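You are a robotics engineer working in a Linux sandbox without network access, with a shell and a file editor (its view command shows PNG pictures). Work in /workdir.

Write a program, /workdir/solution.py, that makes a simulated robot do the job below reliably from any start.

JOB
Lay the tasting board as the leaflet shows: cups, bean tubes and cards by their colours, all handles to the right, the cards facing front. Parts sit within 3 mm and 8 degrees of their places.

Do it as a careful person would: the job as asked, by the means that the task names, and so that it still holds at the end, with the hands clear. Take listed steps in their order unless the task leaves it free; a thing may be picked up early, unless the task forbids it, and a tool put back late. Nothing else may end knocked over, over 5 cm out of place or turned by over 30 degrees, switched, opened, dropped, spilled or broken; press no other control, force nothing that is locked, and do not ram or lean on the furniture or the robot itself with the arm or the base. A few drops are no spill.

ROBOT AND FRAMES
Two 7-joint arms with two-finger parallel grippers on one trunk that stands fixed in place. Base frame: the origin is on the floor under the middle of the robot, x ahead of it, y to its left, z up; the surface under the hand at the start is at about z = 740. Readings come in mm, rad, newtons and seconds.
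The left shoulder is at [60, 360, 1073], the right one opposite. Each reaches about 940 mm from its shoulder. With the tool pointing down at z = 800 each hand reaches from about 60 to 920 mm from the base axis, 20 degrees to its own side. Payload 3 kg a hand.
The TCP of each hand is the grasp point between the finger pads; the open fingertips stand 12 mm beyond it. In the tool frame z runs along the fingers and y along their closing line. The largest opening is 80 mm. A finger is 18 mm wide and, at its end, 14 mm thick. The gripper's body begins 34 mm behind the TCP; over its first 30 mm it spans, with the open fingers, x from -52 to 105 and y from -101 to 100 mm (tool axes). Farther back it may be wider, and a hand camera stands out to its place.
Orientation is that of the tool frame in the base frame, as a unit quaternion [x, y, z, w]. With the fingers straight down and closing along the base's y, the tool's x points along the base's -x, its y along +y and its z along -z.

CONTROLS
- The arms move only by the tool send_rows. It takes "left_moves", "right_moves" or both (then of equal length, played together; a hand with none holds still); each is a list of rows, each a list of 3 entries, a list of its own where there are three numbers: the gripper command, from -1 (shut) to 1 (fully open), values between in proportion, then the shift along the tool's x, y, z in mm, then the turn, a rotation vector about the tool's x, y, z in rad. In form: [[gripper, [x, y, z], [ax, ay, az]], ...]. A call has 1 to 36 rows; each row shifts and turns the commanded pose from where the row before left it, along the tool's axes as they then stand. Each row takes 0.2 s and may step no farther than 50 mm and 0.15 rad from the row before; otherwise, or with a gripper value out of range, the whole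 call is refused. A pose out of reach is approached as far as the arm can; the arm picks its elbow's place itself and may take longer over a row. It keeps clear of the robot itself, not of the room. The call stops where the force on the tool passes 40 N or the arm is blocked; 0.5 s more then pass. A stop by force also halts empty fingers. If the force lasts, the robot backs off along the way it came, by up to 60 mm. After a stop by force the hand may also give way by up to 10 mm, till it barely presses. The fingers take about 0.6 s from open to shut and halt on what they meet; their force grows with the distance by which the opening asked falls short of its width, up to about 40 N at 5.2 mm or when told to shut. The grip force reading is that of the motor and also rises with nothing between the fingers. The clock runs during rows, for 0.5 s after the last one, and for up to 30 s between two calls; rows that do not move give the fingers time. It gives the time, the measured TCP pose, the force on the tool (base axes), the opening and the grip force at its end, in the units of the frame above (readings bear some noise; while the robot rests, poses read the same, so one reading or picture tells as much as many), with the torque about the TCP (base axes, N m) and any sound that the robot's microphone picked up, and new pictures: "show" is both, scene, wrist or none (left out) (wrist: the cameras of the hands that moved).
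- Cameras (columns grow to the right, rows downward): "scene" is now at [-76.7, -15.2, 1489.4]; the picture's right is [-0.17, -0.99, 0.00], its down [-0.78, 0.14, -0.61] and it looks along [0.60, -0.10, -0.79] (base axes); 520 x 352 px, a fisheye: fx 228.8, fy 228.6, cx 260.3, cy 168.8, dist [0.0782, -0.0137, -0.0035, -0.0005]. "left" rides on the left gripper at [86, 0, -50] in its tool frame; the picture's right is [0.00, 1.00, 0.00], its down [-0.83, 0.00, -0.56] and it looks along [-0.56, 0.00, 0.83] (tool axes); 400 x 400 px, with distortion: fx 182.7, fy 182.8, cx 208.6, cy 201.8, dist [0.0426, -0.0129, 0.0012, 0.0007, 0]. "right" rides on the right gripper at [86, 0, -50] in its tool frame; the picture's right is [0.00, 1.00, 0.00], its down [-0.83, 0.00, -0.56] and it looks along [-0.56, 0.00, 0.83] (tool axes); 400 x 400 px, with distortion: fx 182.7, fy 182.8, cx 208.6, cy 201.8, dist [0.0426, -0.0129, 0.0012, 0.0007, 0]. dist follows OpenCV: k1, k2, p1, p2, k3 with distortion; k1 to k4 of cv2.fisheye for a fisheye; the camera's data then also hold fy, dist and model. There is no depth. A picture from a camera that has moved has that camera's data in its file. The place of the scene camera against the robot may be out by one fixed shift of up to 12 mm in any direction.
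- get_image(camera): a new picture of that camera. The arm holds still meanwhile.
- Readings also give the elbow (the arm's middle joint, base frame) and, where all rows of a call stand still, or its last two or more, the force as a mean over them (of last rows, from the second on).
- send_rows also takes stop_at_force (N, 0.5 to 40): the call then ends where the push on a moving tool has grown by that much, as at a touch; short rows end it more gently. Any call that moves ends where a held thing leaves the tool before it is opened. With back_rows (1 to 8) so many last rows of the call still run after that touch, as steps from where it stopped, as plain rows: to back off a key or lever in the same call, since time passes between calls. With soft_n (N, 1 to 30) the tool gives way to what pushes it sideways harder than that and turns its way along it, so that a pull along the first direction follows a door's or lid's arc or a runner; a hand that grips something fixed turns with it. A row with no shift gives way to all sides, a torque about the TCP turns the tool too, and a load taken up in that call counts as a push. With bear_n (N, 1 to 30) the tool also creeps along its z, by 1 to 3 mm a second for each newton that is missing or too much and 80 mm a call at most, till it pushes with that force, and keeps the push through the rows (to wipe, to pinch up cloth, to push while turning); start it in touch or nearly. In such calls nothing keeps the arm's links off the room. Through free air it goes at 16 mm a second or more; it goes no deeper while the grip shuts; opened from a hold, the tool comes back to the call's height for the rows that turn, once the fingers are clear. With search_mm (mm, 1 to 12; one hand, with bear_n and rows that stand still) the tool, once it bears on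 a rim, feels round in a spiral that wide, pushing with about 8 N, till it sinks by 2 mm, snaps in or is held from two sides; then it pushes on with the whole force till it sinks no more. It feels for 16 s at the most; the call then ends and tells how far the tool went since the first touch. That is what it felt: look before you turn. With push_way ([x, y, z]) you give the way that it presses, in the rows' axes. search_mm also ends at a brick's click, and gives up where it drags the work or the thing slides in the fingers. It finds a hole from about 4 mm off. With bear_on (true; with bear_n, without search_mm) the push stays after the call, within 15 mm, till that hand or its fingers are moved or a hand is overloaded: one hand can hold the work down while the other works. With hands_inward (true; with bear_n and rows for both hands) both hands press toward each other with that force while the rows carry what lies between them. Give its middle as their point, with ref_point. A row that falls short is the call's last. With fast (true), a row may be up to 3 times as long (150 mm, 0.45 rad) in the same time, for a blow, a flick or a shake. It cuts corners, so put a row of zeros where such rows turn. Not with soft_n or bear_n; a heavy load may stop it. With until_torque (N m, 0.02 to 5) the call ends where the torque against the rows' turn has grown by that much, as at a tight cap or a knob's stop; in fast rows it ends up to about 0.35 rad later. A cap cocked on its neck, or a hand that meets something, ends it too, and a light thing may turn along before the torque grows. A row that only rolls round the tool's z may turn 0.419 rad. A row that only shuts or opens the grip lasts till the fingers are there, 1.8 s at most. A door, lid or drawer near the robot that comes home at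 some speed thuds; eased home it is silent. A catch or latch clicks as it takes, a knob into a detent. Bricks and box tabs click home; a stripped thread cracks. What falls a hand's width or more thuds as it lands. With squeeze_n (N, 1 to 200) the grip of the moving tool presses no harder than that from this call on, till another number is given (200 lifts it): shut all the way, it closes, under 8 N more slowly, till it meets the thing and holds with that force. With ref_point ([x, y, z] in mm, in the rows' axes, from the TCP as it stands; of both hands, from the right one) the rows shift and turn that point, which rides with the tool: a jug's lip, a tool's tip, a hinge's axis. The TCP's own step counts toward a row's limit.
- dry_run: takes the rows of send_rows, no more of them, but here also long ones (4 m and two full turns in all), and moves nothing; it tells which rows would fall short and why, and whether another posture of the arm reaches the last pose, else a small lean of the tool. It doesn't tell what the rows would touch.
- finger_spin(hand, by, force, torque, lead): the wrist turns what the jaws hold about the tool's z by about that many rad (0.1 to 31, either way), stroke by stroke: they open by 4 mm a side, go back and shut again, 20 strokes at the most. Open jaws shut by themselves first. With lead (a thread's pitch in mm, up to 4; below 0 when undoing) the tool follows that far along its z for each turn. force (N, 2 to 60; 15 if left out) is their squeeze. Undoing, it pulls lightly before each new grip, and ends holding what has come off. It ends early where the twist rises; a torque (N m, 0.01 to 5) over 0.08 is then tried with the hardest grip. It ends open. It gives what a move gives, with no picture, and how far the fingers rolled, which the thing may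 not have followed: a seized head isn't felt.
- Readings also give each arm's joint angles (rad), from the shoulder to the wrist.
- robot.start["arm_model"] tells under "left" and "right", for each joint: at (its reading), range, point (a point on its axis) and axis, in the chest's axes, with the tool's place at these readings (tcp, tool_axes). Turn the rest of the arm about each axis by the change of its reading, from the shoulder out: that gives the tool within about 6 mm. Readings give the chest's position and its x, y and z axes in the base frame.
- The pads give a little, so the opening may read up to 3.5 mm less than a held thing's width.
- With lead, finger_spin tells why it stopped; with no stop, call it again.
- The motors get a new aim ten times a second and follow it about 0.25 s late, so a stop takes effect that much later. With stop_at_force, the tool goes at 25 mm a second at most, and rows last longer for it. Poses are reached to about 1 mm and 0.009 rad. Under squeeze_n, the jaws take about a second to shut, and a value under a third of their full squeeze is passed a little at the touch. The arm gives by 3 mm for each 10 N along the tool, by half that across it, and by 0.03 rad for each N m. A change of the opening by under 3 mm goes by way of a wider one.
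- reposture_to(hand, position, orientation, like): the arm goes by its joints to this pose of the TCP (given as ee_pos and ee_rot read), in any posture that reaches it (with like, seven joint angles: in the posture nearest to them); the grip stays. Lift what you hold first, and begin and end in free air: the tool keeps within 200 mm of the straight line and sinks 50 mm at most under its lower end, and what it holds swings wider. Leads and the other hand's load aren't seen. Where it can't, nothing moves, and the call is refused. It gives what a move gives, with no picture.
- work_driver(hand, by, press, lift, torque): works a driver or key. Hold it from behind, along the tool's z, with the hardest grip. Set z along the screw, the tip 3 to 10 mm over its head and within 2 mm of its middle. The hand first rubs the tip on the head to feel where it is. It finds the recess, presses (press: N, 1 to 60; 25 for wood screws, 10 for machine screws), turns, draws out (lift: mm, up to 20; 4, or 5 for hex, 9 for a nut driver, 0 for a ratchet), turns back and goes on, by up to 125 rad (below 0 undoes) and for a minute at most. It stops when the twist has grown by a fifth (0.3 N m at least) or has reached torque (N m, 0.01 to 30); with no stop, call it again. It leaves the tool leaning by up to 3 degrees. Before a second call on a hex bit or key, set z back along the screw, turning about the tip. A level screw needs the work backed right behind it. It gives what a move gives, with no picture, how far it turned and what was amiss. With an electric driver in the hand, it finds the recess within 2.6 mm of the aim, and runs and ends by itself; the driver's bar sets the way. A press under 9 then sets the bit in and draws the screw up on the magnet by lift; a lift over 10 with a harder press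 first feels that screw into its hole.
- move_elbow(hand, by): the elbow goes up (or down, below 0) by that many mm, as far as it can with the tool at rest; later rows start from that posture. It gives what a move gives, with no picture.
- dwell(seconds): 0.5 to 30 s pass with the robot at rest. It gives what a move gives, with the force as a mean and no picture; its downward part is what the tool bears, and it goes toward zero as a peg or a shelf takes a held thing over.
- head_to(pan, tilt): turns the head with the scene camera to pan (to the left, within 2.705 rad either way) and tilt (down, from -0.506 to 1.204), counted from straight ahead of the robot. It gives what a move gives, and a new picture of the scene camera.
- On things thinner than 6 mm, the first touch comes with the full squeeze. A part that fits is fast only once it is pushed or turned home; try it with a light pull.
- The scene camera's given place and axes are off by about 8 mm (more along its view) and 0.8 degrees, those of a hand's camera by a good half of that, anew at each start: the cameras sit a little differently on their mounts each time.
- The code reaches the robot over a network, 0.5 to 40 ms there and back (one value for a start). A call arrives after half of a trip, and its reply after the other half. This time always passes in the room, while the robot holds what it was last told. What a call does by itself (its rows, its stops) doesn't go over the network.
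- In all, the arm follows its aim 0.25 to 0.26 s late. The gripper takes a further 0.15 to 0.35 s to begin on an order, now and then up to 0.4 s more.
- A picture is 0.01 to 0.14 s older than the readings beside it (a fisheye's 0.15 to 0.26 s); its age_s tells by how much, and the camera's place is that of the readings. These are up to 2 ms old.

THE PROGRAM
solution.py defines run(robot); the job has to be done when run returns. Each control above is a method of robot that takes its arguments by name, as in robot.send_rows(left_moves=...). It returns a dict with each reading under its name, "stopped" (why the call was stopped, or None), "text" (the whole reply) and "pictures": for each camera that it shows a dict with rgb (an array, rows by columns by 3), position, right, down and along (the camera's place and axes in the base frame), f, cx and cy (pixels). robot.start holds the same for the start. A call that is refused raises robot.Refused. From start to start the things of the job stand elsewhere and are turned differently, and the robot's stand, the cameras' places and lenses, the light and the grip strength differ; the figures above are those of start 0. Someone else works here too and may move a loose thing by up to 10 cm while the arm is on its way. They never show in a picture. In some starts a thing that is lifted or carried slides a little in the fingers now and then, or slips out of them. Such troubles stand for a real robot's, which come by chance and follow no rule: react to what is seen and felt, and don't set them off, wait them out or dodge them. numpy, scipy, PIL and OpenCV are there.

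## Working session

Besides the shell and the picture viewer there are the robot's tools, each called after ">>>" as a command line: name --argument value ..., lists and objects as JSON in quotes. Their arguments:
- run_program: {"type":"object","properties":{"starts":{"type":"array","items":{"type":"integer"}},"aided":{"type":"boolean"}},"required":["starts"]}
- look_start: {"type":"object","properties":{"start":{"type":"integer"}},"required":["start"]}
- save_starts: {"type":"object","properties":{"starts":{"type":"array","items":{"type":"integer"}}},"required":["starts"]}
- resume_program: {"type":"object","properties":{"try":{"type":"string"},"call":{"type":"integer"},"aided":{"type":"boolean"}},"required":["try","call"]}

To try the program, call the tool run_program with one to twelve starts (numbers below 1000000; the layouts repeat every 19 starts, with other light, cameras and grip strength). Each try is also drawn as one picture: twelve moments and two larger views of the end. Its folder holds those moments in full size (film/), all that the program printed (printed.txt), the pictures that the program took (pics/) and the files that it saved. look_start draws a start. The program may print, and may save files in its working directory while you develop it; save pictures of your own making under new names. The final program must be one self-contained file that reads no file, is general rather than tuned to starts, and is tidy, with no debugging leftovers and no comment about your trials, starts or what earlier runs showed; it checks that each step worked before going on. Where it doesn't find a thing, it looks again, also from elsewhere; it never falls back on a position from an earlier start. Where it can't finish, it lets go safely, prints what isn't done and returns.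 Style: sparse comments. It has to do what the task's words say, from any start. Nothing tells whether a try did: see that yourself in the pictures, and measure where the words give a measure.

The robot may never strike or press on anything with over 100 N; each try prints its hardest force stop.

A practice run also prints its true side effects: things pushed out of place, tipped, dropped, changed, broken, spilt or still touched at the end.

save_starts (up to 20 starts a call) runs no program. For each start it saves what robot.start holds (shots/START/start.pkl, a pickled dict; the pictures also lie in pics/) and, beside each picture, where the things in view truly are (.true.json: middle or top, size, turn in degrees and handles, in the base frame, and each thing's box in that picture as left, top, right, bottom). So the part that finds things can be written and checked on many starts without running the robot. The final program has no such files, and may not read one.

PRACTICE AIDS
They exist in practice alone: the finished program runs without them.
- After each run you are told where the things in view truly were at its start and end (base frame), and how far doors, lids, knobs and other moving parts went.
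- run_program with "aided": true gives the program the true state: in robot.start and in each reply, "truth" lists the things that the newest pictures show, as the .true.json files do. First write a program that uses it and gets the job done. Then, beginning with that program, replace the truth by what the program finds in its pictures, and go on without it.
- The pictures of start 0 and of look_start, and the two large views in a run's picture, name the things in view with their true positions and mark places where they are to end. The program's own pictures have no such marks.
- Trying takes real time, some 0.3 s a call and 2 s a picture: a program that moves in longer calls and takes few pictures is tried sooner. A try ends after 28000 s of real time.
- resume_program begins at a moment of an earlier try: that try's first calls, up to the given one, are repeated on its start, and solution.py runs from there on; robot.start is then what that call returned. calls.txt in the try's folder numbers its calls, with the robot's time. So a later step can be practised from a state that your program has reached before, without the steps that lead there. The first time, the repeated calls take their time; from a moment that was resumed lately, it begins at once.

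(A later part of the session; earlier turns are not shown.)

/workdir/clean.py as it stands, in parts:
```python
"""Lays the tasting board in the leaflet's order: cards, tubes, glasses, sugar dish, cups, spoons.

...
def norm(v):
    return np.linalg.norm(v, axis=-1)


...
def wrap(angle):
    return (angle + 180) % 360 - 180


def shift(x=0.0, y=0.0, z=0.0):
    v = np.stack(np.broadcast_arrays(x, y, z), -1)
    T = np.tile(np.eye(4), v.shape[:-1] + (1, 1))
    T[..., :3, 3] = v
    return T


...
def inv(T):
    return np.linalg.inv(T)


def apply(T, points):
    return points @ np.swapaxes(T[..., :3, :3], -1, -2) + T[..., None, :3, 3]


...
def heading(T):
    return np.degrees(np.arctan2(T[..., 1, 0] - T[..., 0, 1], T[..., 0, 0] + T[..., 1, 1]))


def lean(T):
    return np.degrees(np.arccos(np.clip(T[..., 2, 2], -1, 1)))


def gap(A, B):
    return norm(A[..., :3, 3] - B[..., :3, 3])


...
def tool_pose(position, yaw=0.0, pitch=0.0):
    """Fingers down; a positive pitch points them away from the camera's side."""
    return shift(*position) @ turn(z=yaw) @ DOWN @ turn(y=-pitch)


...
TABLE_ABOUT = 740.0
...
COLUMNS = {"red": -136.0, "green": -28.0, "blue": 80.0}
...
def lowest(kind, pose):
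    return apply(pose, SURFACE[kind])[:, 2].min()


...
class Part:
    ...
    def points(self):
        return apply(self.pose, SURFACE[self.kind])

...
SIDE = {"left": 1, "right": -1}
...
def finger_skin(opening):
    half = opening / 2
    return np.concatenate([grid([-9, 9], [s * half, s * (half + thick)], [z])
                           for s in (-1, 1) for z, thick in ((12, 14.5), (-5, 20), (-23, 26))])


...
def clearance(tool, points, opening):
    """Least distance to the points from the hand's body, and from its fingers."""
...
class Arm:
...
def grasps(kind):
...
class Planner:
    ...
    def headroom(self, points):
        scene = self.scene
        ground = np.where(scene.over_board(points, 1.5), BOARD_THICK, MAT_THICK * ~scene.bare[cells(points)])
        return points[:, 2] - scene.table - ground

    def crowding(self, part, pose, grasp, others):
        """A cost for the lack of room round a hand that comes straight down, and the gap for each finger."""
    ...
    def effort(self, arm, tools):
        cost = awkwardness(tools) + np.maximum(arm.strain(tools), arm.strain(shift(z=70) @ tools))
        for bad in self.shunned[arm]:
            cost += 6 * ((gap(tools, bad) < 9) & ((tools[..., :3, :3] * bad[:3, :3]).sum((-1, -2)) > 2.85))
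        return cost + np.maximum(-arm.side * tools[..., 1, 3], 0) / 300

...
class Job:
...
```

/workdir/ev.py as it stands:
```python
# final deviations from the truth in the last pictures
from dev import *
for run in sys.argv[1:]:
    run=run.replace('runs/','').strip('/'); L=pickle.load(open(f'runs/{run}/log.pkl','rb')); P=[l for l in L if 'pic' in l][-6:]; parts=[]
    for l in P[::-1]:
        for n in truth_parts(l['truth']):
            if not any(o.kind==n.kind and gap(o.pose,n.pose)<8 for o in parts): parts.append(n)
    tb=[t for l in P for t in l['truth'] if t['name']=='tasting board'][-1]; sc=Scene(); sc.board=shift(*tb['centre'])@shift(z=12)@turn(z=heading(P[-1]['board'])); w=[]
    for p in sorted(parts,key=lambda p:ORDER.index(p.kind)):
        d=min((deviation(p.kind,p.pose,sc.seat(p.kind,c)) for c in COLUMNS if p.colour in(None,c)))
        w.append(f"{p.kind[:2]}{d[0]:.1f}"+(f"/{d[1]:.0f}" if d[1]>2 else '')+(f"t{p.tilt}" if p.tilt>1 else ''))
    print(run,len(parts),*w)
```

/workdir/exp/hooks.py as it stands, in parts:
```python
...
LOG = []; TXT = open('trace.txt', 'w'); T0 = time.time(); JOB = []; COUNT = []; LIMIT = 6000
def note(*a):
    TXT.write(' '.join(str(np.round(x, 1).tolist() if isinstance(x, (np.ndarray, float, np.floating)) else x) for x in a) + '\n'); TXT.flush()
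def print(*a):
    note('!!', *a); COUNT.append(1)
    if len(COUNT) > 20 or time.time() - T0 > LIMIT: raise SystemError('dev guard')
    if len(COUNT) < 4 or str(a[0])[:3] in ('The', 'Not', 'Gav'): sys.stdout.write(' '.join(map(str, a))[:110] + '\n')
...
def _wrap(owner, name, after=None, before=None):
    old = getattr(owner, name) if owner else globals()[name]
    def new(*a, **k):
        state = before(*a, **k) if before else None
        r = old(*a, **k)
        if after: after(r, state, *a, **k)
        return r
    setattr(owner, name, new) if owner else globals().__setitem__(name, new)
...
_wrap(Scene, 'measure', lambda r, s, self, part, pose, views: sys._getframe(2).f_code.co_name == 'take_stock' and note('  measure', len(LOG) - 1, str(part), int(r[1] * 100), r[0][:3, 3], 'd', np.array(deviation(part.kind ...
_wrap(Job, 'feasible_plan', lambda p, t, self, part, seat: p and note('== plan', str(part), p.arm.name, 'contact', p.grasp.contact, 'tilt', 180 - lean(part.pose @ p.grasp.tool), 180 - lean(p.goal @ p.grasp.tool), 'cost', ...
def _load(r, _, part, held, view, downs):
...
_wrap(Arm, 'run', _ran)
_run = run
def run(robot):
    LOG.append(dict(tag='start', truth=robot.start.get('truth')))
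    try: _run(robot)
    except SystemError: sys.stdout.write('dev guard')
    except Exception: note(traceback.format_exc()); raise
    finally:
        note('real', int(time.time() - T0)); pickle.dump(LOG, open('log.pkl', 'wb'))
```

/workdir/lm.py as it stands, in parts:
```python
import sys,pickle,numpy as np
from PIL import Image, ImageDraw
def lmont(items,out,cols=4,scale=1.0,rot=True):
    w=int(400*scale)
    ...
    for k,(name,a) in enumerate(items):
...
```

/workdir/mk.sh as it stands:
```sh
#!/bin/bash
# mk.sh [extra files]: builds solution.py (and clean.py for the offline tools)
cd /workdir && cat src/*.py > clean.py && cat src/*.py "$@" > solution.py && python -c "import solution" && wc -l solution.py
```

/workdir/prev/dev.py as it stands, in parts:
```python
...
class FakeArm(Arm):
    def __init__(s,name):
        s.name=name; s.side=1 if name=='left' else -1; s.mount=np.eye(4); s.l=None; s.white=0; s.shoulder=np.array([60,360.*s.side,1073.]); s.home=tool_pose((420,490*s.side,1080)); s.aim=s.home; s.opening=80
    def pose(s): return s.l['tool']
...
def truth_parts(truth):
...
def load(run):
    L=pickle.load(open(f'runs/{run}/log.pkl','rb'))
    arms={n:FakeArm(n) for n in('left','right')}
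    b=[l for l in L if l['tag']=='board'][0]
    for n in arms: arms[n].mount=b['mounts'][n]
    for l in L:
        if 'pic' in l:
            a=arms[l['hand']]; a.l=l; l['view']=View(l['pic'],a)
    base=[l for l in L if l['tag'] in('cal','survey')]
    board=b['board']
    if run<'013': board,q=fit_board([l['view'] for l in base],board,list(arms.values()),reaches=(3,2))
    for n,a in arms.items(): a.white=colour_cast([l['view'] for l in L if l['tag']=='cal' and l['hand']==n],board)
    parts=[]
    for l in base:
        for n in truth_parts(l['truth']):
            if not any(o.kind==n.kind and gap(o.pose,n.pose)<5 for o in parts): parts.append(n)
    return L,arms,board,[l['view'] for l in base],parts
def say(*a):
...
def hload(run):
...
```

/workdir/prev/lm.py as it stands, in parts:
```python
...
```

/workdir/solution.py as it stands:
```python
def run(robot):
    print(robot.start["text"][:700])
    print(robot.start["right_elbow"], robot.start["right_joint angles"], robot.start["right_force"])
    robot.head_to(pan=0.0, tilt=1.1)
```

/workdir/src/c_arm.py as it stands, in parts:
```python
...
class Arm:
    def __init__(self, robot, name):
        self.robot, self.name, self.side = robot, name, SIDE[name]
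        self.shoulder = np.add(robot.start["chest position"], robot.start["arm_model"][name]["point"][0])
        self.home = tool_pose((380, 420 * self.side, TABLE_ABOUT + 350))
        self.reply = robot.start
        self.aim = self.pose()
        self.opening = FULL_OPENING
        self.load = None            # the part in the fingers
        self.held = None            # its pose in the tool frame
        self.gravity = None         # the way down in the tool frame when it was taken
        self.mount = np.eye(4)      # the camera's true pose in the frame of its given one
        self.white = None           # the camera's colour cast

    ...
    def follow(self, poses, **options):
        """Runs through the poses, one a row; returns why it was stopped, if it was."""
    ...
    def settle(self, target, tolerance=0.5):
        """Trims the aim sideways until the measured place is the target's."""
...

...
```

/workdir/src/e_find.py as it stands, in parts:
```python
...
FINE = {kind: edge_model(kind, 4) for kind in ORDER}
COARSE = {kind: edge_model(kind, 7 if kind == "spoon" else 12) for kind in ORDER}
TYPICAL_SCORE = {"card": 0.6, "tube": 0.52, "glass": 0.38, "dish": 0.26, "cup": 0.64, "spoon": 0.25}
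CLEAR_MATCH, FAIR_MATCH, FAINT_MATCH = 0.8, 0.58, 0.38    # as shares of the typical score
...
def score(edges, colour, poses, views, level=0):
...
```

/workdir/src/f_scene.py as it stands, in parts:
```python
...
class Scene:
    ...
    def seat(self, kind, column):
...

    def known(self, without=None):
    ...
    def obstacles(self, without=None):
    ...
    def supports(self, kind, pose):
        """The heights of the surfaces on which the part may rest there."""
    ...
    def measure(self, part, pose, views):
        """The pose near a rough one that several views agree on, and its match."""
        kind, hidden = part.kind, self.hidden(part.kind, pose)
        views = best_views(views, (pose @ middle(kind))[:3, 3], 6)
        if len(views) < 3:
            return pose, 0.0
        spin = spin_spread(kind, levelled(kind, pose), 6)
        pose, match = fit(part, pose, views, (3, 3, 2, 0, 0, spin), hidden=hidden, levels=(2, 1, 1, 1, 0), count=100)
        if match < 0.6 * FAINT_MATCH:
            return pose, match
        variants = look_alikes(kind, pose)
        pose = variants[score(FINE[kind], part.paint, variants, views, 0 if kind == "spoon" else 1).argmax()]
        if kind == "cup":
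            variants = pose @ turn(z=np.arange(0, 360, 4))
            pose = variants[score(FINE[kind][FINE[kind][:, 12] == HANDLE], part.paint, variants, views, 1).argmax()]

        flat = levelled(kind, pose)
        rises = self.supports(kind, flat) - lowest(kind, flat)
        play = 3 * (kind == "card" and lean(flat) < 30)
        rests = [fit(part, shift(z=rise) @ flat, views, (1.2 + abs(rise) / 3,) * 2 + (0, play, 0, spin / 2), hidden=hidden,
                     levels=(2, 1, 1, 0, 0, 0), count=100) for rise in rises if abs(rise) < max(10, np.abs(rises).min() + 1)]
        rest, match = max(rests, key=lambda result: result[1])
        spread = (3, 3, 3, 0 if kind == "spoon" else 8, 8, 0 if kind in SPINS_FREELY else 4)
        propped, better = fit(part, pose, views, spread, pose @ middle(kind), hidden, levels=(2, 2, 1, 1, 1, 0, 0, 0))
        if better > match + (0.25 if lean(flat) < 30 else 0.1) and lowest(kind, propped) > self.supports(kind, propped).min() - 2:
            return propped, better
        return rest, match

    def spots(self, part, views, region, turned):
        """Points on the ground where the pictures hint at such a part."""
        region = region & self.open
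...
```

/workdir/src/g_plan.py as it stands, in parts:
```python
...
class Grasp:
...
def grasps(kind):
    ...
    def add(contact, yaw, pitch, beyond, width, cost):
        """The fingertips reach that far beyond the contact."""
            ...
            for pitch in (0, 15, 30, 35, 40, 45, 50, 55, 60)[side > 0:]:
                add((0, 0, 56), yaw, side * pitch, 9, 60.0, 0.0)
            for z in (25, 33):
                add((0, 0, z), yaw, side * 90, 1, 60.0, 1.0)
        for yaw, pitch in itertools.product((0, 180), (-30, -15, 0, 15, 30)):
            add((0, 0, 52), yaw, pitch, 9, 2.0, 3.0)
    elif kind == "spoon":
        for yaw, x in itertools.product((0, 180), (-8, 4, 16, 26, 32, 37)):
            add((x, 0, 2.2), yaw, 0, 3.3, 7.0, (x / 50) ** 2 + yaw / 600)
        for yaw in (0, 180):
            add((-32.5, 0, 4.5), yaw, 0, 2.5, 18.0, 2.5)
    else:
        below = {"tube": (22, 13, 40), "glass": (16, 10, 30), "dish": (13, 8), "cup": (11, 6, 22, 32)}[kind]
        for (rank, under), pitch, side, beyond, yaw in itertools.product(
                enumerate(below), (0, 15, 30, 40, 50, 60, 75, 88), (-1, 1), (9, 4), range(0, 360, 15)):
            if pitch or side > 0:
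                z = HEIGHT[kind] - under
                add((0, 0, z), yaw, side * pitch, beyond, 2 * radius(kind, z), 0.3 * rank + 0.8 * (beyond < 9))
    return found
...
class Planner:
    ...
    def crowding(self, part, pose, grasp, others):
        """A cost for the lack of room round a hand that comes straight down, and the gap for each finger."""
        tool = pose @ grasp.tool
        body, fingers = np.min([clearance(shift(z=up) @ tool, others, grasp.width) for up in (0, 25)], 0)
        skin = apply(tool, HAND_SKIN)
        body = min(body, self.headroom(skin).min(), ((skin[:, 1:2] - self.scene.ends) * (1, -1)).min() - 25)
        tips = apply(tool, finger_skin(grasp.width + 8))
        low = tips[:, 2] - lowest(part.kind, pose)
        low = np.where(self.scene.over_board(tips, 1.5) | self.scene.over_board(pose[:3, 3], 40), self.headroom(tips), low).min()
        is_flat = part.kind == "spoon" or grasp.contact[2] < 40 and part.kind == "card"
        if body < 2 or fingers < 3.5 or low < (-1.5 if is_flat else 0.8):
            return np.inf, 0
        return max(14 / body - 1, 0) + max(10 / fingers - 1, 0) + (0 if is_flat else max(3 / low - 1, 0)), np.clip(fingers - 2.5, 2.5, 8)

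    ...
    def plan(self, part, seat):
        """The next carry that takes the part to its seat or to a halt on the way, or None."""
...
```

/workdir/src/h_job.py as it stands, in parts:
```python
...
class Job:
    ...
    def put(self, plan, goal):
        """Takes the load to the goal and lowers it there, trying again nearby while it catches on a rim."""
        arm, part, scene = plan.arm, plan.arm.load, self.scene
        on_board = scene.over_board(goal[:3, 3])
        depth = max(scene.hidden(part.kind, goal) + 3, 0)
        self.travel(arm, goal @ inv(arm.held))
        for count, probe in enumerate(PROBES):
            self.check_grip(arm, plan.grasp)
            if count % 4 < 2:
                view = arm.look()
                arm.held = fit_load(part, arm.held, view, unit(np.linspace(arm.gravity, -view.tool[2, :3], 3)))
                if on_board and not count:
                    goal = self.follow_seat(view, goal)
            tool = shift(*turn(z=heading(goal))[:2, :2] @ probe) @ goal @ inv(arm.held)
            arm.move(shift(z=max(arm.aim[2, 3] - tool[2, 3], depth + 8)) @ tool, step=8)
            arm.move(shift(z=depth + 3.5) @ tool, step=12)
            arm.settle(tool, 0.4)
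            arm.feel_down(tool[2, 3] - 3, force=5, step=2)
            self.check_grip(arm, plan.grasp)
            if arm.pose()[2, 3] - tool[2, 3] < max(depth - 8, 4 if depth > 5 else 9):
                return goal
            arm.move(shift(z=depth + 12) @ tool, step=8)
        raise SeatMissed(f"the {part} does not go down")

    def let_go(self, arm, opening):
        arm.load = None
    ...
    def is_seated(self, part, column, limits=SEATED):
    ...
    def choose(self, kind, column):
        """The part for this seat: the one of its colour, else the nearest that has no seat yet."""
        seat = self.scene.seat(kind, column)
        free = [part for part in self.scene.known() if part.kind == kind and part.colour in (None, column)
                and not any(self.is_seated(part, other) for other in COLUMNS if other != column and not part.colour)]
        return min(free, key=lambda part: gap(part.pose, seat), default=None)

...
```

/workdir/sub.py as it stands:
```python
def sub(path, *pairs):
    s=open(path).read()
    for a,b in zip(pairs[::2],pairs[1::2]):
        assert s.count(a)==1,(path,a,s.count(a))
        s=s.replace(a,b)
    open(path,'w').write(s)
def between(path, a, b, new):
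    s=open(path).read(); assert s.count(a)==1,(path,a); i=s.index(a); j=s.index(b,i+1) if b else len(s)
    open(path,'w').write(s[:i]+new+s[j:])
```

View /workdir/v/m.png

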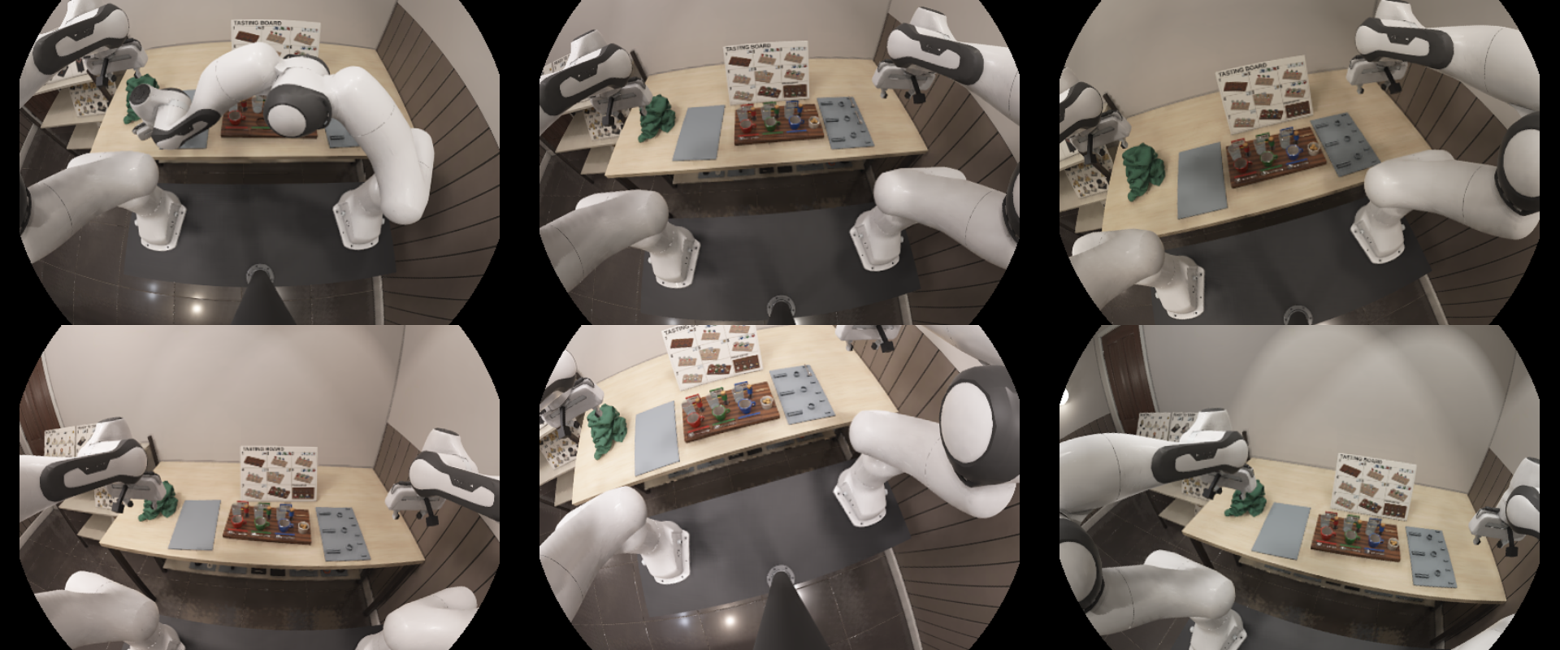

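```bash
cd /workdir && export OMP_NUM_THREADS=1 && python - <<'E'
from sub import *
sub('src/c_arm.py',"tool_pose((380, 420 * self.side, TABLE_ABOUT + 350))","tool_pose((340, 400 * self.side, TABLE_ABOUT + 590))")
sub('src/f_scene.py','''        if better > match + (0.25 if lean(flat) < 30 else 0.1) and lowest(kind, propped) > self.supports(kind, propped).min() - 2:
            return propped, better
        return rest, match
''','''        if better > match + (0.25 if lean(flat) < 30 else 0.1) and lowest(kind, propped) > self.supports(kind, propped).min() - 2:
            rest, match = propped, better
        if kind == "spoon":
            match = min(match, 0.15 + 2 * score(SPOON_NECK, None, rest[None], views)[0] / TYPICAL_SCORE[kind])
        return rest, match
''')
sub('src/d_view.py','''TYPICAL_SCORE =''','''# One spoon's bowl and the next one's handle look like a spoon, but for the neck.
SPOON_NECK = FINE["spoon"][np.abs(FINE["spoon"][:, 0] + 3.5) < 15.5]
TYPICAL_SCORE =''') if 'TYPICAL_SCORE =' in open('src/d_view.py').read() else sub('src/e_find.py','''TYPICAL_SCORE =''','''# One spoon's bowl and the next one's handle look like a spoon, but for the neck.
SPOON_NECK = FINE["spoon"][np.abs(FINE["spoon"][:, 0] + 3.5) < 15.5]
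TYPICAL_SCORE =''')
sub('src/g_plan.py','''            add((x, 0, 2.2), yaw, 0, 3.3, 7.0, (x / 50) ** 2 + yaw / 600)
''','''            add((x, 0, 2.2), yaw, 0, 3.3, 7.0, (x / 50) ** 2 + yaw / 600)
            add((x, 0, 2.7), yaw, 0, 1.2, 7.0, (x / 50) ** 2 + yaw / 600 + 3)
''')
sub('src/h_job.py','''                and not any(self.is_seated(part, other) for other in COLUMNS if other != column and not part.colour)]''',
'''                and not any(self.is_seated(part, other, (15, 180)) for other in COLUMNS if other != column and not part.colour)]''',
'''            if arm.pose()[2, 3] - tool[2, 3] < max(depth - 8, 4 if depth > 5 else 9):
                return goal
''','''            if arm.pose()[2, 3] - tool[2, 3] < max(depth - 8, 4 if depth > 5 else 9):
                if part.kind == "spoon":
                    arm.follow([shift(z=0.8) @ arm.aim])
                    arm.settle(tool, 0.3)
                return goal
''')
s=open('exp/hooks.py').read()
s=s.replace("_run = run\n",'''class Spy:
    def __init__(s, robot): s.r = robot; s.n = 0
    def __getattr__(s, name):
        f = getattr(s.r, name)
        if name in ('start', 'Refused'): return f
        def g(**k):
            r = f(**k); s.n += 1
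            if r.get('stopped') and not (k.get('stop_at_force') and 'touch' in r['stopped'] and 0): STOPS.write(f"{s.n} {name} {sys._getframe(2).f_code.co_name} {r['stopped']}\\n"); STOPS.flush()
            return r
        return g
STOPS = open('stops.txt', 'w')
_run = run
''').replace("try: _run(robot)","try: _run(Spy(robot))")
s=s.replace("_wrap(Job, 'feasible_plan', lambda p, t, self, part, seat: p and note('== plan',","_wrap(Job, 'feasible_plan', lambda p, t, self, part, seat: p and note('== plan', p.arm.robot.n,")
open('exp/hooks.py','w').write(s)
E
sed -i 's/tool_pose((420,490\*s.side,1080))/tool_pose((340,400*s.side,1330))/' dev.py; ./mk.sh exp/hooks.py; python t_q.py 2>&1 | awk '{print $2,$3}' | tr '\n' ' '
cat > t_q2.py <<'E'
from dev import *
L,arms,sc=hload('020_start19')
for p,(k,c,T) in zip(sc.parts,L[126]['parts']): p.pose=T
P=Planner(sc,list(arms.values()))
p=[p for p in sc.known() if p.kind=='spoon' and p.pose[1,3]>0][0]
for col in COLUMNS:
    p.pose=sc.seat('spoon',col)@shift(0,3)
    pl=P.plan(p,sc.seat('spoon',col))
    say(pl and (pl.arm.name,pl.grasp.contact,pl.cost,180-lean(pl.goal@pl.grasp.tool),(pl.goal@pl.grasp.tool)[:3,3]))
E
python t_q2.py
```

```text
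1659 solution.py
true 89 true 80 true 91 chim -50 chim -11 true 78 true 107 true 129 chim -4 chim 28 true 103 true 105 true 113 chim -17 chim -34 true 123 true 121 true 107 chim -19 chim -59 true 95 true 107 true 105 chim -7 chim 11 None
None
None
```

```bash
cd /workdir && export OMP_NUM_THREADS=1 && cat >> t_q2.py <<'E'
p.pose=sc.seat('spoon','red')@shift(0,3); others=sc.obstacles(without=p)
for g in P.grasps['spoon']:
    tool=p.pose@g.tool
    if g.contact[2]==2.7 and g.contact[0]>20: say(g.contact,g.cost,P.crowding(p,p.pose,g,others),np.array(clearance(tool,others,g.width)),P.headroom(apply(tool,finger_skin(15))).min(),[P.effort(a,tool[None]) for a in P.arms])
for o in sc.known(p):
    c=clearance(p.pose@P.grasps['spoon'][11].tool,o.points(),7)
    if min(c)<15: say(str(o),np.array(c),o.pose[:3,3])
E
python t_q2.py
```

```text
None
None
None
[26.0, 0.0, 2.7] 3.3 (inf, 0) [1.6, 0.7] -1.0 [array([7.19930321e-16]), array([2.96344788])]
[32.0, 0.0, 2.7] 3.4 (inf, 0) [1.6, 6.7] -1.0 [array([7.19930321e-16]), array([2.90374509])]
[37.0, 0.0, 2.7] 3.5 (inf, 0) [1.6, 10.0] -1.0 [array([7.19930321e-16]), array([2.85381292])]
[26.0, 0.0, 2.7] 3.6 (inf, 0) [1.6, 0.7] -1.0 [array([2.10894425]), array([0.1896462])]
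[32.0, 0.0, 2.7] 3.7 (inf, 0) [1.6, 6.7] -1.0 [array([2.15223601]), array([0.16964769])]
[37.0, 0.0, 2.7] 3.8 (inf, 0) [1.6, 10.0] -1.0 [array([2.18822309]), array([0.15298226])]
red tube [1.6, 23.0] [621.4, 54.7, 746.4]
red cup [4.0, 10.0] [553.1, 89.2, 754.4]
glass [10.3, 23.0] [622.4, -3.0, 754.4]
```

```bash
cd /workdir && export OMP_NUM_THREADS=1 && cat > t_sp.py <<'E'
from dev import *
for run in sys.argv[1:]:
    run=run.replace('runs/',''); L=pickle.load(open(f'runs/{run}/log.pkl','rb'))
    for i,l in enumerate(L):
        if l['tag']=='put' and l['load'][0]=='spoon' and L[i+1]['tag']=='carry':
            sc=Scene(); sc.board=l['board']; bel=l['tool']@l['held']
            def near(l,T):
                ps=[p for p in truth_parts(l['truth']) if p.kind=='spoon']; return min(ps,key=lambda p:gap(p.pose,T))
            seat=min((sc.seat('spoon',c) for c in COLUMNS),key=lambda T:gap(T,bel))
            e=lambda T,p:np.r_[(inv(T)@p.pose)[:2,3],wrap(heading(p.pose)-heading(T))]
            b0=inv(l['held']); t=L[i-1]; p0=min((T for k,c,T in t['parts'] if k=='spoon' and T is not None),key=lambda T:gap(T,t['tool']))
            mine=min((T for k,c,T in [x for x in L if 'parts' in x][-1]['parts'] if k=='spoon' and T is not None),key=lambda T:gap(T,seat))
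            tb=[t for t in l['truth'] if t['name']=='tasting board']
            say(run[4:],'x',b0[0,3],'rest',e(p0,near(t,p0)),'hand',e(bel,near(l,bel)),'end',e(seat,near(L[i+1],seat)),'seen',(inv(seat)@mine)[:2,3],'brd',tb and (np.array(tb[0]['centre'])-l['board'][:3,3])[:2]@l['board'][:2,:2])
E
python t_sp.py runs/018_* runs/020_* | sed 's/, / /g'
```

```text
start12 x 37.1 rest [-0.3 0.1 -0.9] hand [-0.4 -0.9 0.4] end [-0.7 -0.1 0.3] seen [-1.7 0.4] brd [-0.5 -0.1]
start12 x 36.6 rest [-0.2 -0.1 -0.6] hand [-0.1 -0.4 0.0] end [-1.1 0.3 0.3] seen [-1.2 0.3] brd [-0.5 -0.1]
start12 x 37.4 rest [-0.0 -0.1 -0.5] hand [0.4 -0.3 0.1] end [-0.6 0.6 0.3] seen [-1.1 0.3] brd [-0.5 -0.1]
start17 x 36.5 rest [1.5 0.6 -0.7] hand [0.3 -0.6 0.0] end [1.2 -0.1 -0.1] seen [0.3 0.2] brd [-0.3 0.6]
start17 x 37.1 rest [1.2 0.8 -0.5] hand [0.2 -0.4 -0.2] end [0.4 -0.7 0.9] seen [0.1 -0.5] brd [-0.3 0.6]
start17 x 36.7 rest [0.6 -0.5 -0.1] hand [-1.0 -0.7 0.1] end [-0.3 0.7 -0.1] seen [-0.1 0.2] brd [-0.3 0.6]
start22 x 36.5 rest [0.8 0.1 -1.0] hand [0.6 -0.5 0.2] end [1.7 1.5 0.3] seen [0.5 0.7] brd [0.3 0.1]
start22 x 37.2 rest [-0.0 0.1 -1.1] hand [-0.0 -0.7 -0.2] end [-0.2 -0.2 0.3] seen [-1.2 -0.1] brd [0.3 0.1]
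start22 x 31.0 rest [1.4 -0.7 -0.4] hand [0.7 -0.4 -0.1] end [1.9 0.3 -0.7] seen [1.1 -0.1] brd [0.3 0.1]
start9 x 35.6 rest [1.9 -0.4 -0.3] hand [0.7 -0.5 -0.1] end [2.5 1.0 1.0] seen [1.3 0.5] brd [0.5 1.0]
start9 x 32.7 rest [1.1 -0.5 -0.5] hand [0.9 -0.5 -0.4] end [0.5 0.0 0.0] seen [-0.9 -0.4] brd [0.5 1.0]
start9 x 4.8 rest [1.0 3.9 5.0] hand [1.5 -0.5 -0.1] end [-107.5 0.0 0.0] seen [0.7 -0.3] brd [0.5 1.0]
start9 x 31.3 rest [0.7 -0.3 0.1] hand [0.2 -0.5 -0.5] end [1.5 0.1 0.0] seen [0.7 -0.3] brd [0.5 1.0]
start19 x 36.2 rest [-0.2 -0.3 -0.5] hand [-1.5 -0.3 0.3] end [-0.1 2.1 0.3] seen [-1.3 2.6] brd [-0.1 -0.5]
start20 x 36.6 rest [-0.3 0.6 -0.0] hand [0.3 0.2 -0.8] end [-0.6 0.2 -0.4] seen [0.2 -0.4] brd [-0.6 0.7]
start20 x 34.9 rest [0.1 0.7 -0.2] hand [-0.8 -0.5 0.5] end [-0.6 -0.6 0.6] seen [-0.1 -0.3] brd [-0.6 0.7]
start20 x 36.8 rest [-0.1 0.2 -0.1] hand [-0.7 0.2 -0.3] end [-0.6 0.6 -0.4] seen [-0.3 -0.1] brd [-0.6 0.7]
start21 x 37.0 rest [0.3 0.5 -0.4] hand [-0.4 -0.5 -0.2] end [0.1 1.8 -0.0] seen [0.5 1.5] brd [-0.4 0.1]
start21 x 36.8 rest [0.6 1.0 -0.4] hand [0.0 0.3 -0.1] end [1.1 2.7 -0.0] seen [0.6 1.7] brd [-0.4 0.1]
start21 x 36.3 rest [-0.1 1.4 -0.3] hand [-0.6 -0.5 -0.3] end [-0.9 1.5 -0.0] seen [-0.4 0.9] brd [-0.4 0.1]
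start23 x 36.2 rest [-0.9 0.5 -0.1] hand [-0.3 -0.0 0.7] end [-1.1 -0.3 0.9] seen [-1.6 0.2] brd [0.1 -0.7]
start23 x 32.2 rest [-1.0 0.3 0.0] hand [-0.4 0.3 -0.3] end [-0.1 1.4 0.9] seen [-0.7 1.8] brd [0.1 -0.7]
start23 x 30.6 rest [-0.1 0.4 0.0] hand [-1.3 -0.5 -0.4] end [-1.1 0.2 -0.1] seen [-1.7 0.5] brd [0.1 -0.7]
start24 x 33.3 rest [0.1 0.6 -0.4] hand [0.5 -0.4 0.3] end [0.9 -0.4 -0.5] seen [-0.8 -1.3] brd [0.1 0.8]
start24 x 35.8 rest [53.0 -0.2 -179.5] hand [52.2 -0.5 -179.5] end [52.9 0.1 179.5] seen [2.3 1.2] brd [0.1 0.8]
start24 x 25.9 rest [0.0 -0.2 -0.6] hand [3.0 -1.0 0.7] end [2.9 1.6 -0.5] seen [2.3 1.2] brd [0.1 0.8]
start26 x 37.5 rest [1.9 -1.0 -0.8] hand [2.2 -0.8 0.5] end [1.3 -0.3 0.7] seen [0.1 -0.2] brd [0.4 1.0]
start26 x 34.2 rest [1.9 -0.5 -1.2] hand [0.3 -0.5 0.3] end [0.4 1.6 0.7] seen [-0.1 0.9] brd [0.4 1.0]
start26 x 31.8 rest [0.1 -0.2 -0.6] hand [0.2 -0.7 -0.4] end [1.5 1.7 -0.3] seen [0.7 0.8] brd [0.4 1.0]
```

```bash
cd /workdir && export OMP_NUM_THREADS=1 && python - <<'E'
from sub import *
sub('src/g_plan.py',"if body < 2 or fingers","if body < 1 or fingers")
E
./mk.sh exp/hooks.py; python t_q2.py | head -3; python - <<'E'
import pickle
L=pickle.load(open('/workdir/runs/020_start19/log.pkl','rb'))
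print(L[117]['clock'],L[122]['clock'])
E
grep get_image runs/020_start19/calls.txt | sed -n 113,121p | tr '\n' ';'
```

```text
1659 solution.py
('left', array([37. ,  0. ,  2.7]), np.float64(12.187348876358143), np.float64(6.000000000000199), array([502.93080693,  45.8408449 , 779.63387824]))
('right', array([37. ,  0. ,  2.7]), np.float64(10.62471747937011), np.float64(6.000000000000199), array([504.2488543 , -62.15111198, 779.63387824]))
('right', array([37. ,  0. ,  2.7]), np.float64(15.54292893979585), np.float64(6.000000000000199), array([ 505.56690166, -170.14306886,  779.63387824]))
665.8 679.9
434 643.9 s get_image;438 654.7 s get_image;447 665.8 s get_image;450 673.1 s get_image;452 674.8 s get_image;454 676.6 s get_image;456 678.4 s get_image;458 679.9 s get_image;460 684.6 s get_image;Traceback (most recent call last):
  File "/workdir/t_q2.py", line 13, in <module>
    if g.contact[2]==2.7 and g.contact[0]>20: say(g.contact,g.cost,P.crowding(p,p.pose,g,others),np.array(clearance(tool,others,g.width)),P.headroom(apply(tool,finger_skin(15))).min(),[P.effort(a,tool[None]) for a in P.arms])
                                              ~~~^^^^^^^^^^^^^^^^^^^^^^^^^^^^^^^^^^^^^^^^^^^^^^^^^^^^^^^^^^^^^^^^^^^^^^^^^^^^^^^^^^^^^^^^^^^^^^^^^^^^^^^^^^^^^^^^^^^^^^^^^^^^^^^^^^^^^^^^^^^^^^^^^^^^^^^^^^^^^^^^^^^^^^^^^^^^^^^^
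  File "/workdir/dev.py", line 38, in say
    print(*[np.round(x,1).tolist() if isinstance(x,(np.ndarray,float,np.floating)) else x for x in a],flush=True)
    ~~~~~^^^^^^^^^^^^^^^^^^^^^^^^^^^^^^^^^^^^^^^^^^^^^^^^^^^^^^^^^^^^^^^^^^^^^^^^^^^^^^^^^^^^^^^^^^^^^^^^^^^^^^^^
BrokenPipeError: [Errno 32] Broken pipe
Exception ignored on flushing sys.stdout:
BrokenPipeError: [Errno 32] Broken pipe
```

```bash
cd /workdir && export OMP_NUM_THREADS=1 && cat > pre.py <<'E'
# pre.py run index [extra.py]: builds a dev solution that starts from the knowledge logged at that picture
import sys,pickle,zlib,base64,subprocess,numpy as np
run,i=sys.argv[1],int(sys.argv[2]); L=pickle.load(open(f'runs/{run}/log.pkl','rb'))
b=[l for l in L if l['tag']=='board'][0]; m=[l for l in L if l['tag']=='map'][0]
blob=base64.b85encode(zlib.compress(pickle.dumps((b,m,L[i]['parts'],L[i]['board'])))).decode()
open('exp/_pre.py','w').write(f'''
import zlib,base64
def _survey(self):
    b,m,parts,board=pickle.loads(zlib.decompress(base64.b85decode({blob!r})))
    LOG.extend([b,m]); sc=self.scene; sc.board=board; sc.fixtures,sc.inside,sc.bare,sc.open=m['maps']; sc.inside=sc.inside.astype(float); sc.ends=m['ends']
    for a in self.arms: a.mount=b['mounts'][a.name]; a.white=b['white'][a.name]
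    for p,(k,c,T) in zip(sc.parts,parts): p.pose=T
    mischief(self)
def mischief(self): pass
Job.survey=_survey
_ainit=Arm.__init__
def _init(self,robot,name):
    robot.r.start.setdefault('arm_model',{{k:dict(point=[[60,360*s,0]]) for k,s in SIDE.items()}}); _ainit(self,robot,name)
Arm.__init__=_init
''')
subprocess.run(['./mk.sh','exp/hooks.py','exp/_pre.py']+sys.argv[3:])
n=sum('pic' in l for l in L[:i+1]); print([c for c in open(f'runs/{run}/calls.txt') if 'get_image' in c][n-1])
E
python pre.py 020_start19 123
```

```text
1673 solution.py
460 684.6 s get_image
```

>>> resume_program --try "020_start19" --call 458 --aided true

```text
start 19: the program ran to its end; ended at 884 s after 133 calls; force stops 1, the hardest at 40 N; side effects: none; picture: runs/022_start19/film.png
truly, at the start (base frame, mm): tasting board middle [592.0, -52.0, 752.0], turned -89.0 degrees; red origin card middle [590.0, -316.0, 779.0], turned -90.0 degrees; red bean tube middle [700.0, -395.0, 791.0], turned -90.0 degrees; small water glass middle [622.0, 220.0, 784.0], turned 174.0 degrees; red tasting cup middle [683.0, 353.0, 774.0], turned 35.0 degrees; tasting spoon middle [477.0, -454.0, 759.0], turned 0.0 degrees; green origin card middle [710.0, -316.0, 779.0], turned -90.0 degrees; green bean tube middle [490.0, -395.0, 791.0], turned -90.0 degrees; small water glass middle [698.0, 259.0, 784.0], turned -35.0 degrees; green tasting cup middle [471.0, 371.0, 774.0], turned -108.0 degrees; tasting spoon middle [595.0, -454.0, 759.0], turned 0.0 degrees; blue origin card middle [470.0, -316.0, 779.0], turned -90.0 degrees; blue bean tube middle [595.0, -395.0, 791.0], turned -90.0 degrees; small water glass middle [436.0, 152.0, 776.0], turned -162.0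 degrees; blue tasting cup middle [571.0, 368.0, 774.0], turned -58.0 degrees; tasting spoon middle [713.0, -454.0, 759.0], turned 0.0 degrees
truly, at the end (base frame, mm): tasting board middle [592.0, -52.0, 752.0], turned -89.0 degrees; red origin card middle [672.0, 84.0, 781.0], turned -89.0 degrees; red bean tube middle [620.0, 56.0, 789.0], turned -45.0 degrees; small water glass middle [619.0, 107.0, 790.0], turned 161.0 degrees; red tasting cup middle [552.0, 80.0, 780.0], turned -91.0 degrees; tasting spoon middle [503.0, 80.0, 764.0], turned -89.0 degrees; green origin card middle [674.0, -22.0, 781.0], turned -90.0 degrees; green bean tube middle [623.0, -52.0, 789.0], turned -60.0 degrees; small water glass middle [622.0, -110.0, 790.0], turned -65.0 degrees; green tasting cup middle [554.0, -27.0, 780.0], turned -89.0 degrees; tasting spoon middle [506.0, -25.0, 764.0], turned -90.0 degrees; blue origin card middle [674.0, -131.0, 781.0], turned -89.0 degrees; blue bean tube middle [623.0, -160.0, 789.0], turned -59.0 degrees; small water glass middle [621.0, -3.0, 790.0], turned -176.0 degrees; blue tasting cup middle [554.0, -135.0, 780.0], turned -89.0 degrees; tasting spoon middle [507.0, -133.0, 764.0], turned -90.0 degrees
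the left hand holds nothing
The board is laid.
```

```bash
cd /workdir && export OMP_NUM_THREADS=1; grep -v "^   off" runs/022_start19/trace.txt | grep -v "measure.*\(card\|tube\|glass\|dish\)" | cut -c1-150; cut -c1-170 runs/022_start19/stops.txt; python t_sp.py 022_start19; python ev.py 022_start19
```

```text
   elbow right [-90.3, -366.3, 1364.0] [-0.1, 0.0, -0.1]
== plan 4 spoon left contact [37.0, 0.0, 2.7] tilt 0.0 6.0 cost 12.1 seat shun 0 took 0.7 real 504
   sight 3 spoon m 125 d [2.3, 1.0]
   down 1.2 [-0.0, 1.4] stop
   sight 4 spoon m 209 d [1.1, 0.2]
!! the left hand holds nothing
  measure 9 red cup 80 [553.3, 88.8, 754.4] d [0.4, 0.6]
  measure 9 green cup 102 [554.3, -19.1, 754.4] d [0.3, 0.8]
  measure 9 spoon 162 [503.9, 81.4, 761.9] d [1.6, 0.8]
== plan 27 spoon right contact [37.0, 0.0, 2.2] tilt 0.0 6.0 cost 4.2 seat shun 1 took 4.1 real 533
   sight 10 spoon m 91 d [0.0, 0.3]
   down 1.6 [1.0, -0.1] stop
   sight 11 spoon m 129 d [1.5, 0.3]
   load 12 m [39, 40] d [0.0, 0.0, 0.0] 0.0 w 6.7
   board fit 1 67 [0.1, -0.3]
   down 2.9 [-0.4, 0.2] stop
   sight 13 spoon m 96 d [1.2, 0.4]
== plan 55 spoon right contact [37.0, 0.0, 2.2] tilt 0.0 6.0 cost 3.9 seat shun 1 took 0.3 real 570
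   sight 14 spoon m 78 d [0.7, 0.2]
   down 1.6 [0.7, -0.4] stop
   sight 15 spoon m 113 d [1.5, 0.5]
   load 16 m [45, 47] d [0.0, 0.0, 0.0] 0.0 w 6.7
   board fit 1 60 [0.1, -0.3]
   down 3.2 [-0.3, 0.4] stop
   sight 17 spoon m 124 d [1.1, 0.1]
   elbow left [-96.8, 370.1, 1358.7] [-3.1, -1.3, -0.2]
   elbow right [-96.6, -403.1, 1354.3] [-1.1, 1.0, -0.6]
   board fit 6 74 [-0.1, 0.1]
   board fit 6 38 [0.5, 4.0]
   board fit 6 74 [0.4, 4.0]
  measure 23 red cup 73 [552.7, 89.3, 754.4] d [0.5, 0.2]
  measure 23 green cup 95 [553.9, -18.6, 754.4] d [0.5, 0.2]
  measure 23 blue cup 101 [554.6, -126.4, 754.4] d [1.2, 0.2]
  measure 23 spoon 126 [503.7, 81.4, 761.9] d [0.2, 0.3]
  measure 23 spoon 144 [506.3, -24.1, 761.9] d [1.3, 0.3]
  measure 23 spoon 149 [507.5, -131.9, 761.9] d [1.3, 0.7]
== plan 98 red card left contact [0.0, 0.0, 56.0] tilt 5.6 0.0 cost 0.0 seat shun 1 took 3.9 real 624
   sight 24 red card m 113 d [0.6, 0.2]
   down 0.2 [0.0, -0.2] 
   sight 25 red card m 116 d [0.3, 0.1]
   load 26 m [152, 152] d [0.1, -0.1, -0.3] 0.2 w 58.9
   board fit 1 61 [-0.5, -0.3]
   down 3.3 [0.5, -0.6] stop
   sight 27 red card m 108 d [0.7, 0.1]
   board fit 6 73 [0.1, 0.1]
   board fit 6 35 [0.7, 4.1]
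   board fit 6 73 [0.5, 4.1]
  measure 33 red cup 74 [553.1, 89.4, 754.4] d [0.2, 0.5]
  measure 33 green cup 97 [554.1, -18.4, 754.4] d [0.1, 0.2]
  measure 33 blue cup 106 [554.7, -126.4, 754.4] d [0.0, 0.3]
  measure 33 spoon 148 [503.9, 81.7, 761.9] d [0.2, 0.3]
  measure 33 spoon 154 [506.6, -23.8, 761.9] d [0.3, 0.4]
  measure 33 spoon 153 [507.7, -131.8, 761.9] d [0.0, 0.1]
!! The board is laid.
real 675
9 send_rows feel_down stopped in row 7 (left hand): the force on the tool changed by as much as was asked; the commanded pose now lies on the row's line, as far along as 
32 send_rows feel_down stopped in row 7 (right hand): the force on the tool changed by as much as was asked; the commanded pose now lies on the row's line, as far along a
44 send_rows feel_down stopped in row 4 (right hand): the force on the tool changed by as much as was asked; the commanded pose now lies on the row's line, as far along a
63 send_rows feel_down stopped in row 7 (right hand): the force on the tool changed by as much as was asked; the commanded pose now lies on the row's line, as far along a
73 send_rows feel_down stopped in row 4 (right hand): the force on the tool changed by as much as was asked; the commanded pose now lies on the row's line, as far along a
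113 send_rows feel_down stopped in row 11 (left hand): the force on the tool changed by as much as was asked; the commanded pose now lies on the row's line, as far along 
start19 x 37.0 rest [-0.3, -0.3, -0.6] hand [-1.3, 0.1, 0.1] end [-0.1, 0.8, -0.7] seen [-1.0, 1.1] brd [-0.1, -0.5]
start19 x 37.0 rest [-0.3, 0.1, -0.6] hand [-0.2, -0.6, 0.2] end [-0.1, 0.5, -0.7] seen [-1.3, 1.0] brd [-0.1, -0.5]
022_start19 15 ca1.1 ca1.0 ca1.1 tu0.7 tu1.1 tu0.6 gl1.1 gl0.9 gl1.4 cu0.0 cu1.0 cu1.5 sp2.9 sp1.4 sp1.0
```

```bash
cd /workdir && cut -c1-22,140-600 runs/022_start19/stops.txt; sed -n 1,30p runs/022_start19/calls.txt | tr '\n' ';'; tail -5 runs/022_start19/calls.txt; grep off runs/022_start19/trace.txt | head -20
```

```text
9 send_rows feel_down he row's line, as far along as the tool got
32 send_rows feel_down the row's line, as far along as the tool got
44 send_rows feel_down the row's line, as far along as the tool got
63 send_rows feel_down the row's line, as far along as the tool got
73 send_rows feel_down the row's line, as far along as the tool got
113 send_rows feel_down the row's line, as far along as the tool got
1 5.2 s send_rows;2 7.2 s send_rows;3 10.7 s send_rows;4 10.7 s get_image;5 14.4 s send_rows;6 14.4 s get_image;7 17.4 s send_rows;8 17.4 s get_image;9 23.3 s send_rows;10 23.3 s get_image;11 27.5 s send_rows;12 27.5 s get_image;13 30.4 s send_rows;14 30.4 s get_image;15 35.0 s send_rows;16 38.4 s send_rows;17 38.4 s get_image;18 41.4 s send_rows;19 41.4 s get_image;20 47.2 s send_rows;21 47.2 s get_image;22 51.4 s send_rows;23 51.4 s get_image;24 54.4 s send_rows;25 54.4 s get_image;26 64.0 s send_rows;27 67.4 s send_rows;28 67.4 s get_image;29 69.4 s send_rows;30 69.4 s get_image;587 871.0 s get_image
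588 872.9 s send_rows
589 872.9 s get_image
590 880.0 s send_rows
591 883.6 s send_rows
   off left [-0.9, -2.3, 1.0] [0.0, -0.0, -0.0]
   off left [-2.6, -1.4, 3.3] [0.1, -0.1, 0.3]
   off left [-2.9, -0.5, -0.1] [-0.0, -0.2, 0.1]
   off left [-1.7, 2.1, -0.2] [0.1, -0.3, 0.1]
   off left [-2.6, -1.4, -0.6] [-0.1, -0.1, -0.0]
   off left [-1.7, 0.5, 2.4] [-0.0, -0.0, 0.1]
   off right [-1.9, -1.3, -1.0] [0.3, -0.3, 0.1]
```

```bash
cd /workdir && export OMP_NUM_THREADS=1 && python - <<'E'
from sub import *
between('exp/hooks.py',"            if r.get('stopped') and not","            return r\n        return g",'''            odd = [t[:150] for t in r.get('text', '').split('\\n') if t and not t.startswith(('clock', 'left_', 'right_', 'chest', 'head pan', 'truth')) and name not in ('get_image', 'dry_run')]
            F = max(norm(np.array(r.get(a + '_force', [0, 0, 0]))) for a in SIDE)
            if odd or F > 8: STOPS.write(f"{s.n} {name} {sys._getframe(2).f_code.co_name} F={F:.0f} {odd}\\n"); STOPS.flush()
''')
E
python pre.py 020_start19 123
```

```text
1675 solution.py
460 684.6 s get_image
```

>>> resume_program --try "020_start19" --call 458

```text
start 19: the program ran to its end; ended at 888 s after 136 calls; force stops 0; side effects: none; picture: runs/023_start19/film.png
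truly, at the start (base frame, mm): tasting board middle [592.0, -52.0, 752.0], turned -89.0 degrees; red origin card middle [590.0, -316.0, 779.0], turned -90.0 degrees; red bean tube middle [700.0, -395.0, 791.0], turned -90.0 degrees; small water glass middle [622.0, 220.0, 784.0], turned 174.0 degrees; red tasting cup middle [683.0, 353.0, 774.0], turned 35.0 degrees; tasting spoon middle [477.0, -454.0, 759.0], turned 0.0 degrees; green origin card middle [710.0, -316.0, 779.0], turned -90.0 degrees; green bean tube middle [490.0, -395.0, 791.0], turned -90.0 degrees; small water glass middle [698.0, 259.0, 784.0], turned -35.0 degrees; green tasting cup middle [471.0, 371.0, 774.0], turned -108.0 degrees; tasting spoon middle [595.0, -454.0, 759.0], turned 0.0 degrees; blue origin card middle [470.0, -316.0, 779.0], turned -90.0 degrees; blue bean tube middle [595.0, -395.0, 791.0], turned -90.0 degrees; small water glass middle [436.0, 152.0, 776.0], turned -162.0 degrees; blue tasting cup middle [571.0, 368.0, 774.0], turned -58.0 degrees; tasting spoon middle [713.0, -454.0, 759.0], turned 0.0 degrees
truly, at the end (base frame, mm): tasting board middle [592.0, -52.0, 752.0], turned -89.0 degrees; red origin card middle [672.0, 85.0, 781.0], turned -89.0 degrees; red bean tube middle [620.0, 56.0, 789.0], turned -45.0 degrees; small water glass middle [619.0, 107.0, 790.0], turned 161.0 degrees; red tasting cup middle [552.0, 80.0, 780.0], turned -91.0 degrees; tasting spoon middle [503.0, 81.0, 764.0], turned -92.0 degrees; green origin card middle [674.0, -22.0, 781.0], turned -90.0 degrees; green bean tube middle [623.0, -52.0, 789.0], turned -60.0 degrees; small water glass middle [622.0, -110.0, 790.0], turned -65.0 degrees; green tasting cup middle [554.0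, -27.0, 780.0], turned -89.0 degrees; tasting spoon middle [506.0, -25.0, 764.0], turned -90.0 degrees; blue origin card middle [674.0, -131.0, 781.0], turned -89.0 degrees; blue bean tube middle [623.0, -160.0, 789.0], turned -59.0 degrees; small water glass middle [621.0, -3.0, 790.0], turned -176.0 degrees; blue tasting cup middle [554.0, -135.0, 780.0], turned -89.0 degrees; tasting spoon middle [507.0, -132.0, 764.0], turned -89.0 degrees
the left hand holds nothing
The board is laid.
```

```bash
cd /workdir && cut -c1-200 runs/023_start19/stops.txt | head -30
```

```text
1 send_rows run F=1 ["left joints allow a turn about the tool's z of: [6.109, -4.189]", 'stops so far: 1, the hardest at 40 N']
2 move_elbow new F=1 ['right hand out of reach, approached as far as the arm can: row 1', 'stops so far: 1, the hardest at 40 N']
3 send_rows run F=1 ["right joints allow a turn about the tool's z of: [4.189, -6.109]", 'stops so far: 1, the hardest at 40 N']
5 send_rows run F=2 ["left joints allow a turn about the tool's z of: [3.316, -3.665]", 'stops so far: 1, the hardest at 40 N']
7 send_rows run F=1 ["left joints allow a turn about the tool's z of: [3.316, -3.665]", 'stops so far: 1, the hardest at 40 N']
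8 send_rows settle F=1 ["left joints allow a turn about the tool's z of: [3.316, -3.665]", 'stops so far: 1, the hardest at 40 N']
9 send_rows feel_down F=1 ["left joints allow a turn about the tool's z of: [3.316, -3.665]", 'stops so far: 1, the hardest at 40 N', "stopped in row 7 (left hand): the force on the tool changed by as
11 send_rows set_fingers F=1 ["left joints allow a turn about the tool's z of: [3.316, -3.665]", 'stops so far: 1, the hardest at 40 N']
12 send_rows set_fingers F=1 ["left joints allow a turn about the tool's z of: [3.316, -3.665]", 'stops so far: 1, the hardest at 40 N']
13 send_rows run F=1 ["left joints allow a turn about the tool's z of: [3.316, -3.665]", 'stops so far: 1, the hardest at 40 N']
14 send_rows run F=1 ["left joints allow a turn about the tool's z of: [3.316, -3.665]", 'stops so far: 1, the hardest at 40 N']
15 send_rows set_fingers F=1 ["left joints allow a turn about the tool's z of: [3.316, -3.665]", 'stops so far: 1, the hardest at 40 N']
16 send_rows run F=0 ["left joints allow a turn about the tool's z of: [4.538, -1.92]", 'stops so far: 1, the hardest at 40 N']
18 send_rows run F=1 ["left joints allow a turn about the tool's z of: [4.014, -1.745]", 'stops so far: 1, the hardest at 40 N']
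20 send_rows run F=1 ["left joints allow a turn about the tool's z of: [4.887, -1.571]", 'stops so far: 1, the hardest at 40 N']
22 send_rows run F=1 ["left joints allow a turn about the tool's z of: [4.712, -1.745]", 'stops so far: 1, the hardest at 40 N']
24 send_rows run F=1 ["left joints allow a turn about the tool's z of: [4.712, -1.745]", 'stops so far: 1, the hardest at 40 N']
26 send_rows run F=1 ["left joints allow a turn about the tool's z of: [6.109, -4.189]", 'stops so far: 1, the hardest at 40 N']
28 send_rows run F=1 ["right joints allow a turn about the tool's z of: [6.109, -1.047]", 'stops so far: 1, the hardest at 40 N']
30 send_rows run F=1 ["right joints allow a turn about the tool's z of: [6.109, -1.047]", 'stops so far: 1, the hardest at 40 N']
31 send_rows settle F=1 ["right joints allow a turn about the tool's z of: [6.109, -1.047]", 'stops so far: 1, the hardest at 40 N']
32 send_rows settle F=1 ["right joints allow a turn about the tool's z of: [6.109, -1.047]", 'stops so far: 1, the hardest at 40 N']
33 send_rows settle F=1 ["right joints allow a turn about the tool's z of: [6.109, -1.047]", 'stops so far: 1, the hardest at 40 N']
34 send_rows settle F=1 ["right joints allow a turn about the tool's z of: [6.109, -1.047]", 'stops so far: 1, the hardest at 40 N']
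35 send_rows feel_down F=1 ["right joints allow a turn about the tool's z of: [6.109, -1.047]", 'stops so far: 1, the hardest at 40 N', "stopped in row 7 (right hand): the force on the tool changed by
37 send_rows set_fingers F=1 ["right joints allow a turn about the tool's z of: [6.109, -1.047]", 'stops so far: 1, the hardest at 40 N']
38 send_rows run F=1 ["right joints allow a turn about the tool's z of: [6.109, -1.047]", 'stops so far: 1, the hardest at 40 N']
39 send_rows run F=1 ["right joints allow a turn about the tool's z of: [3.84, -3.491]", 'stops so far: 1, the hardest at 40 N']
41 send_rows run F=1 ["right joints allow a turn about the tool's z of: [3.84, -3.491]", 'stops so far: 1, the hardest at 40 N']
42 send_rows run F=1 ["right joints allow a turn about the tool's z of: [3.84, -3.491]", 'stops so far: 1, the hardest at 40 N']
```

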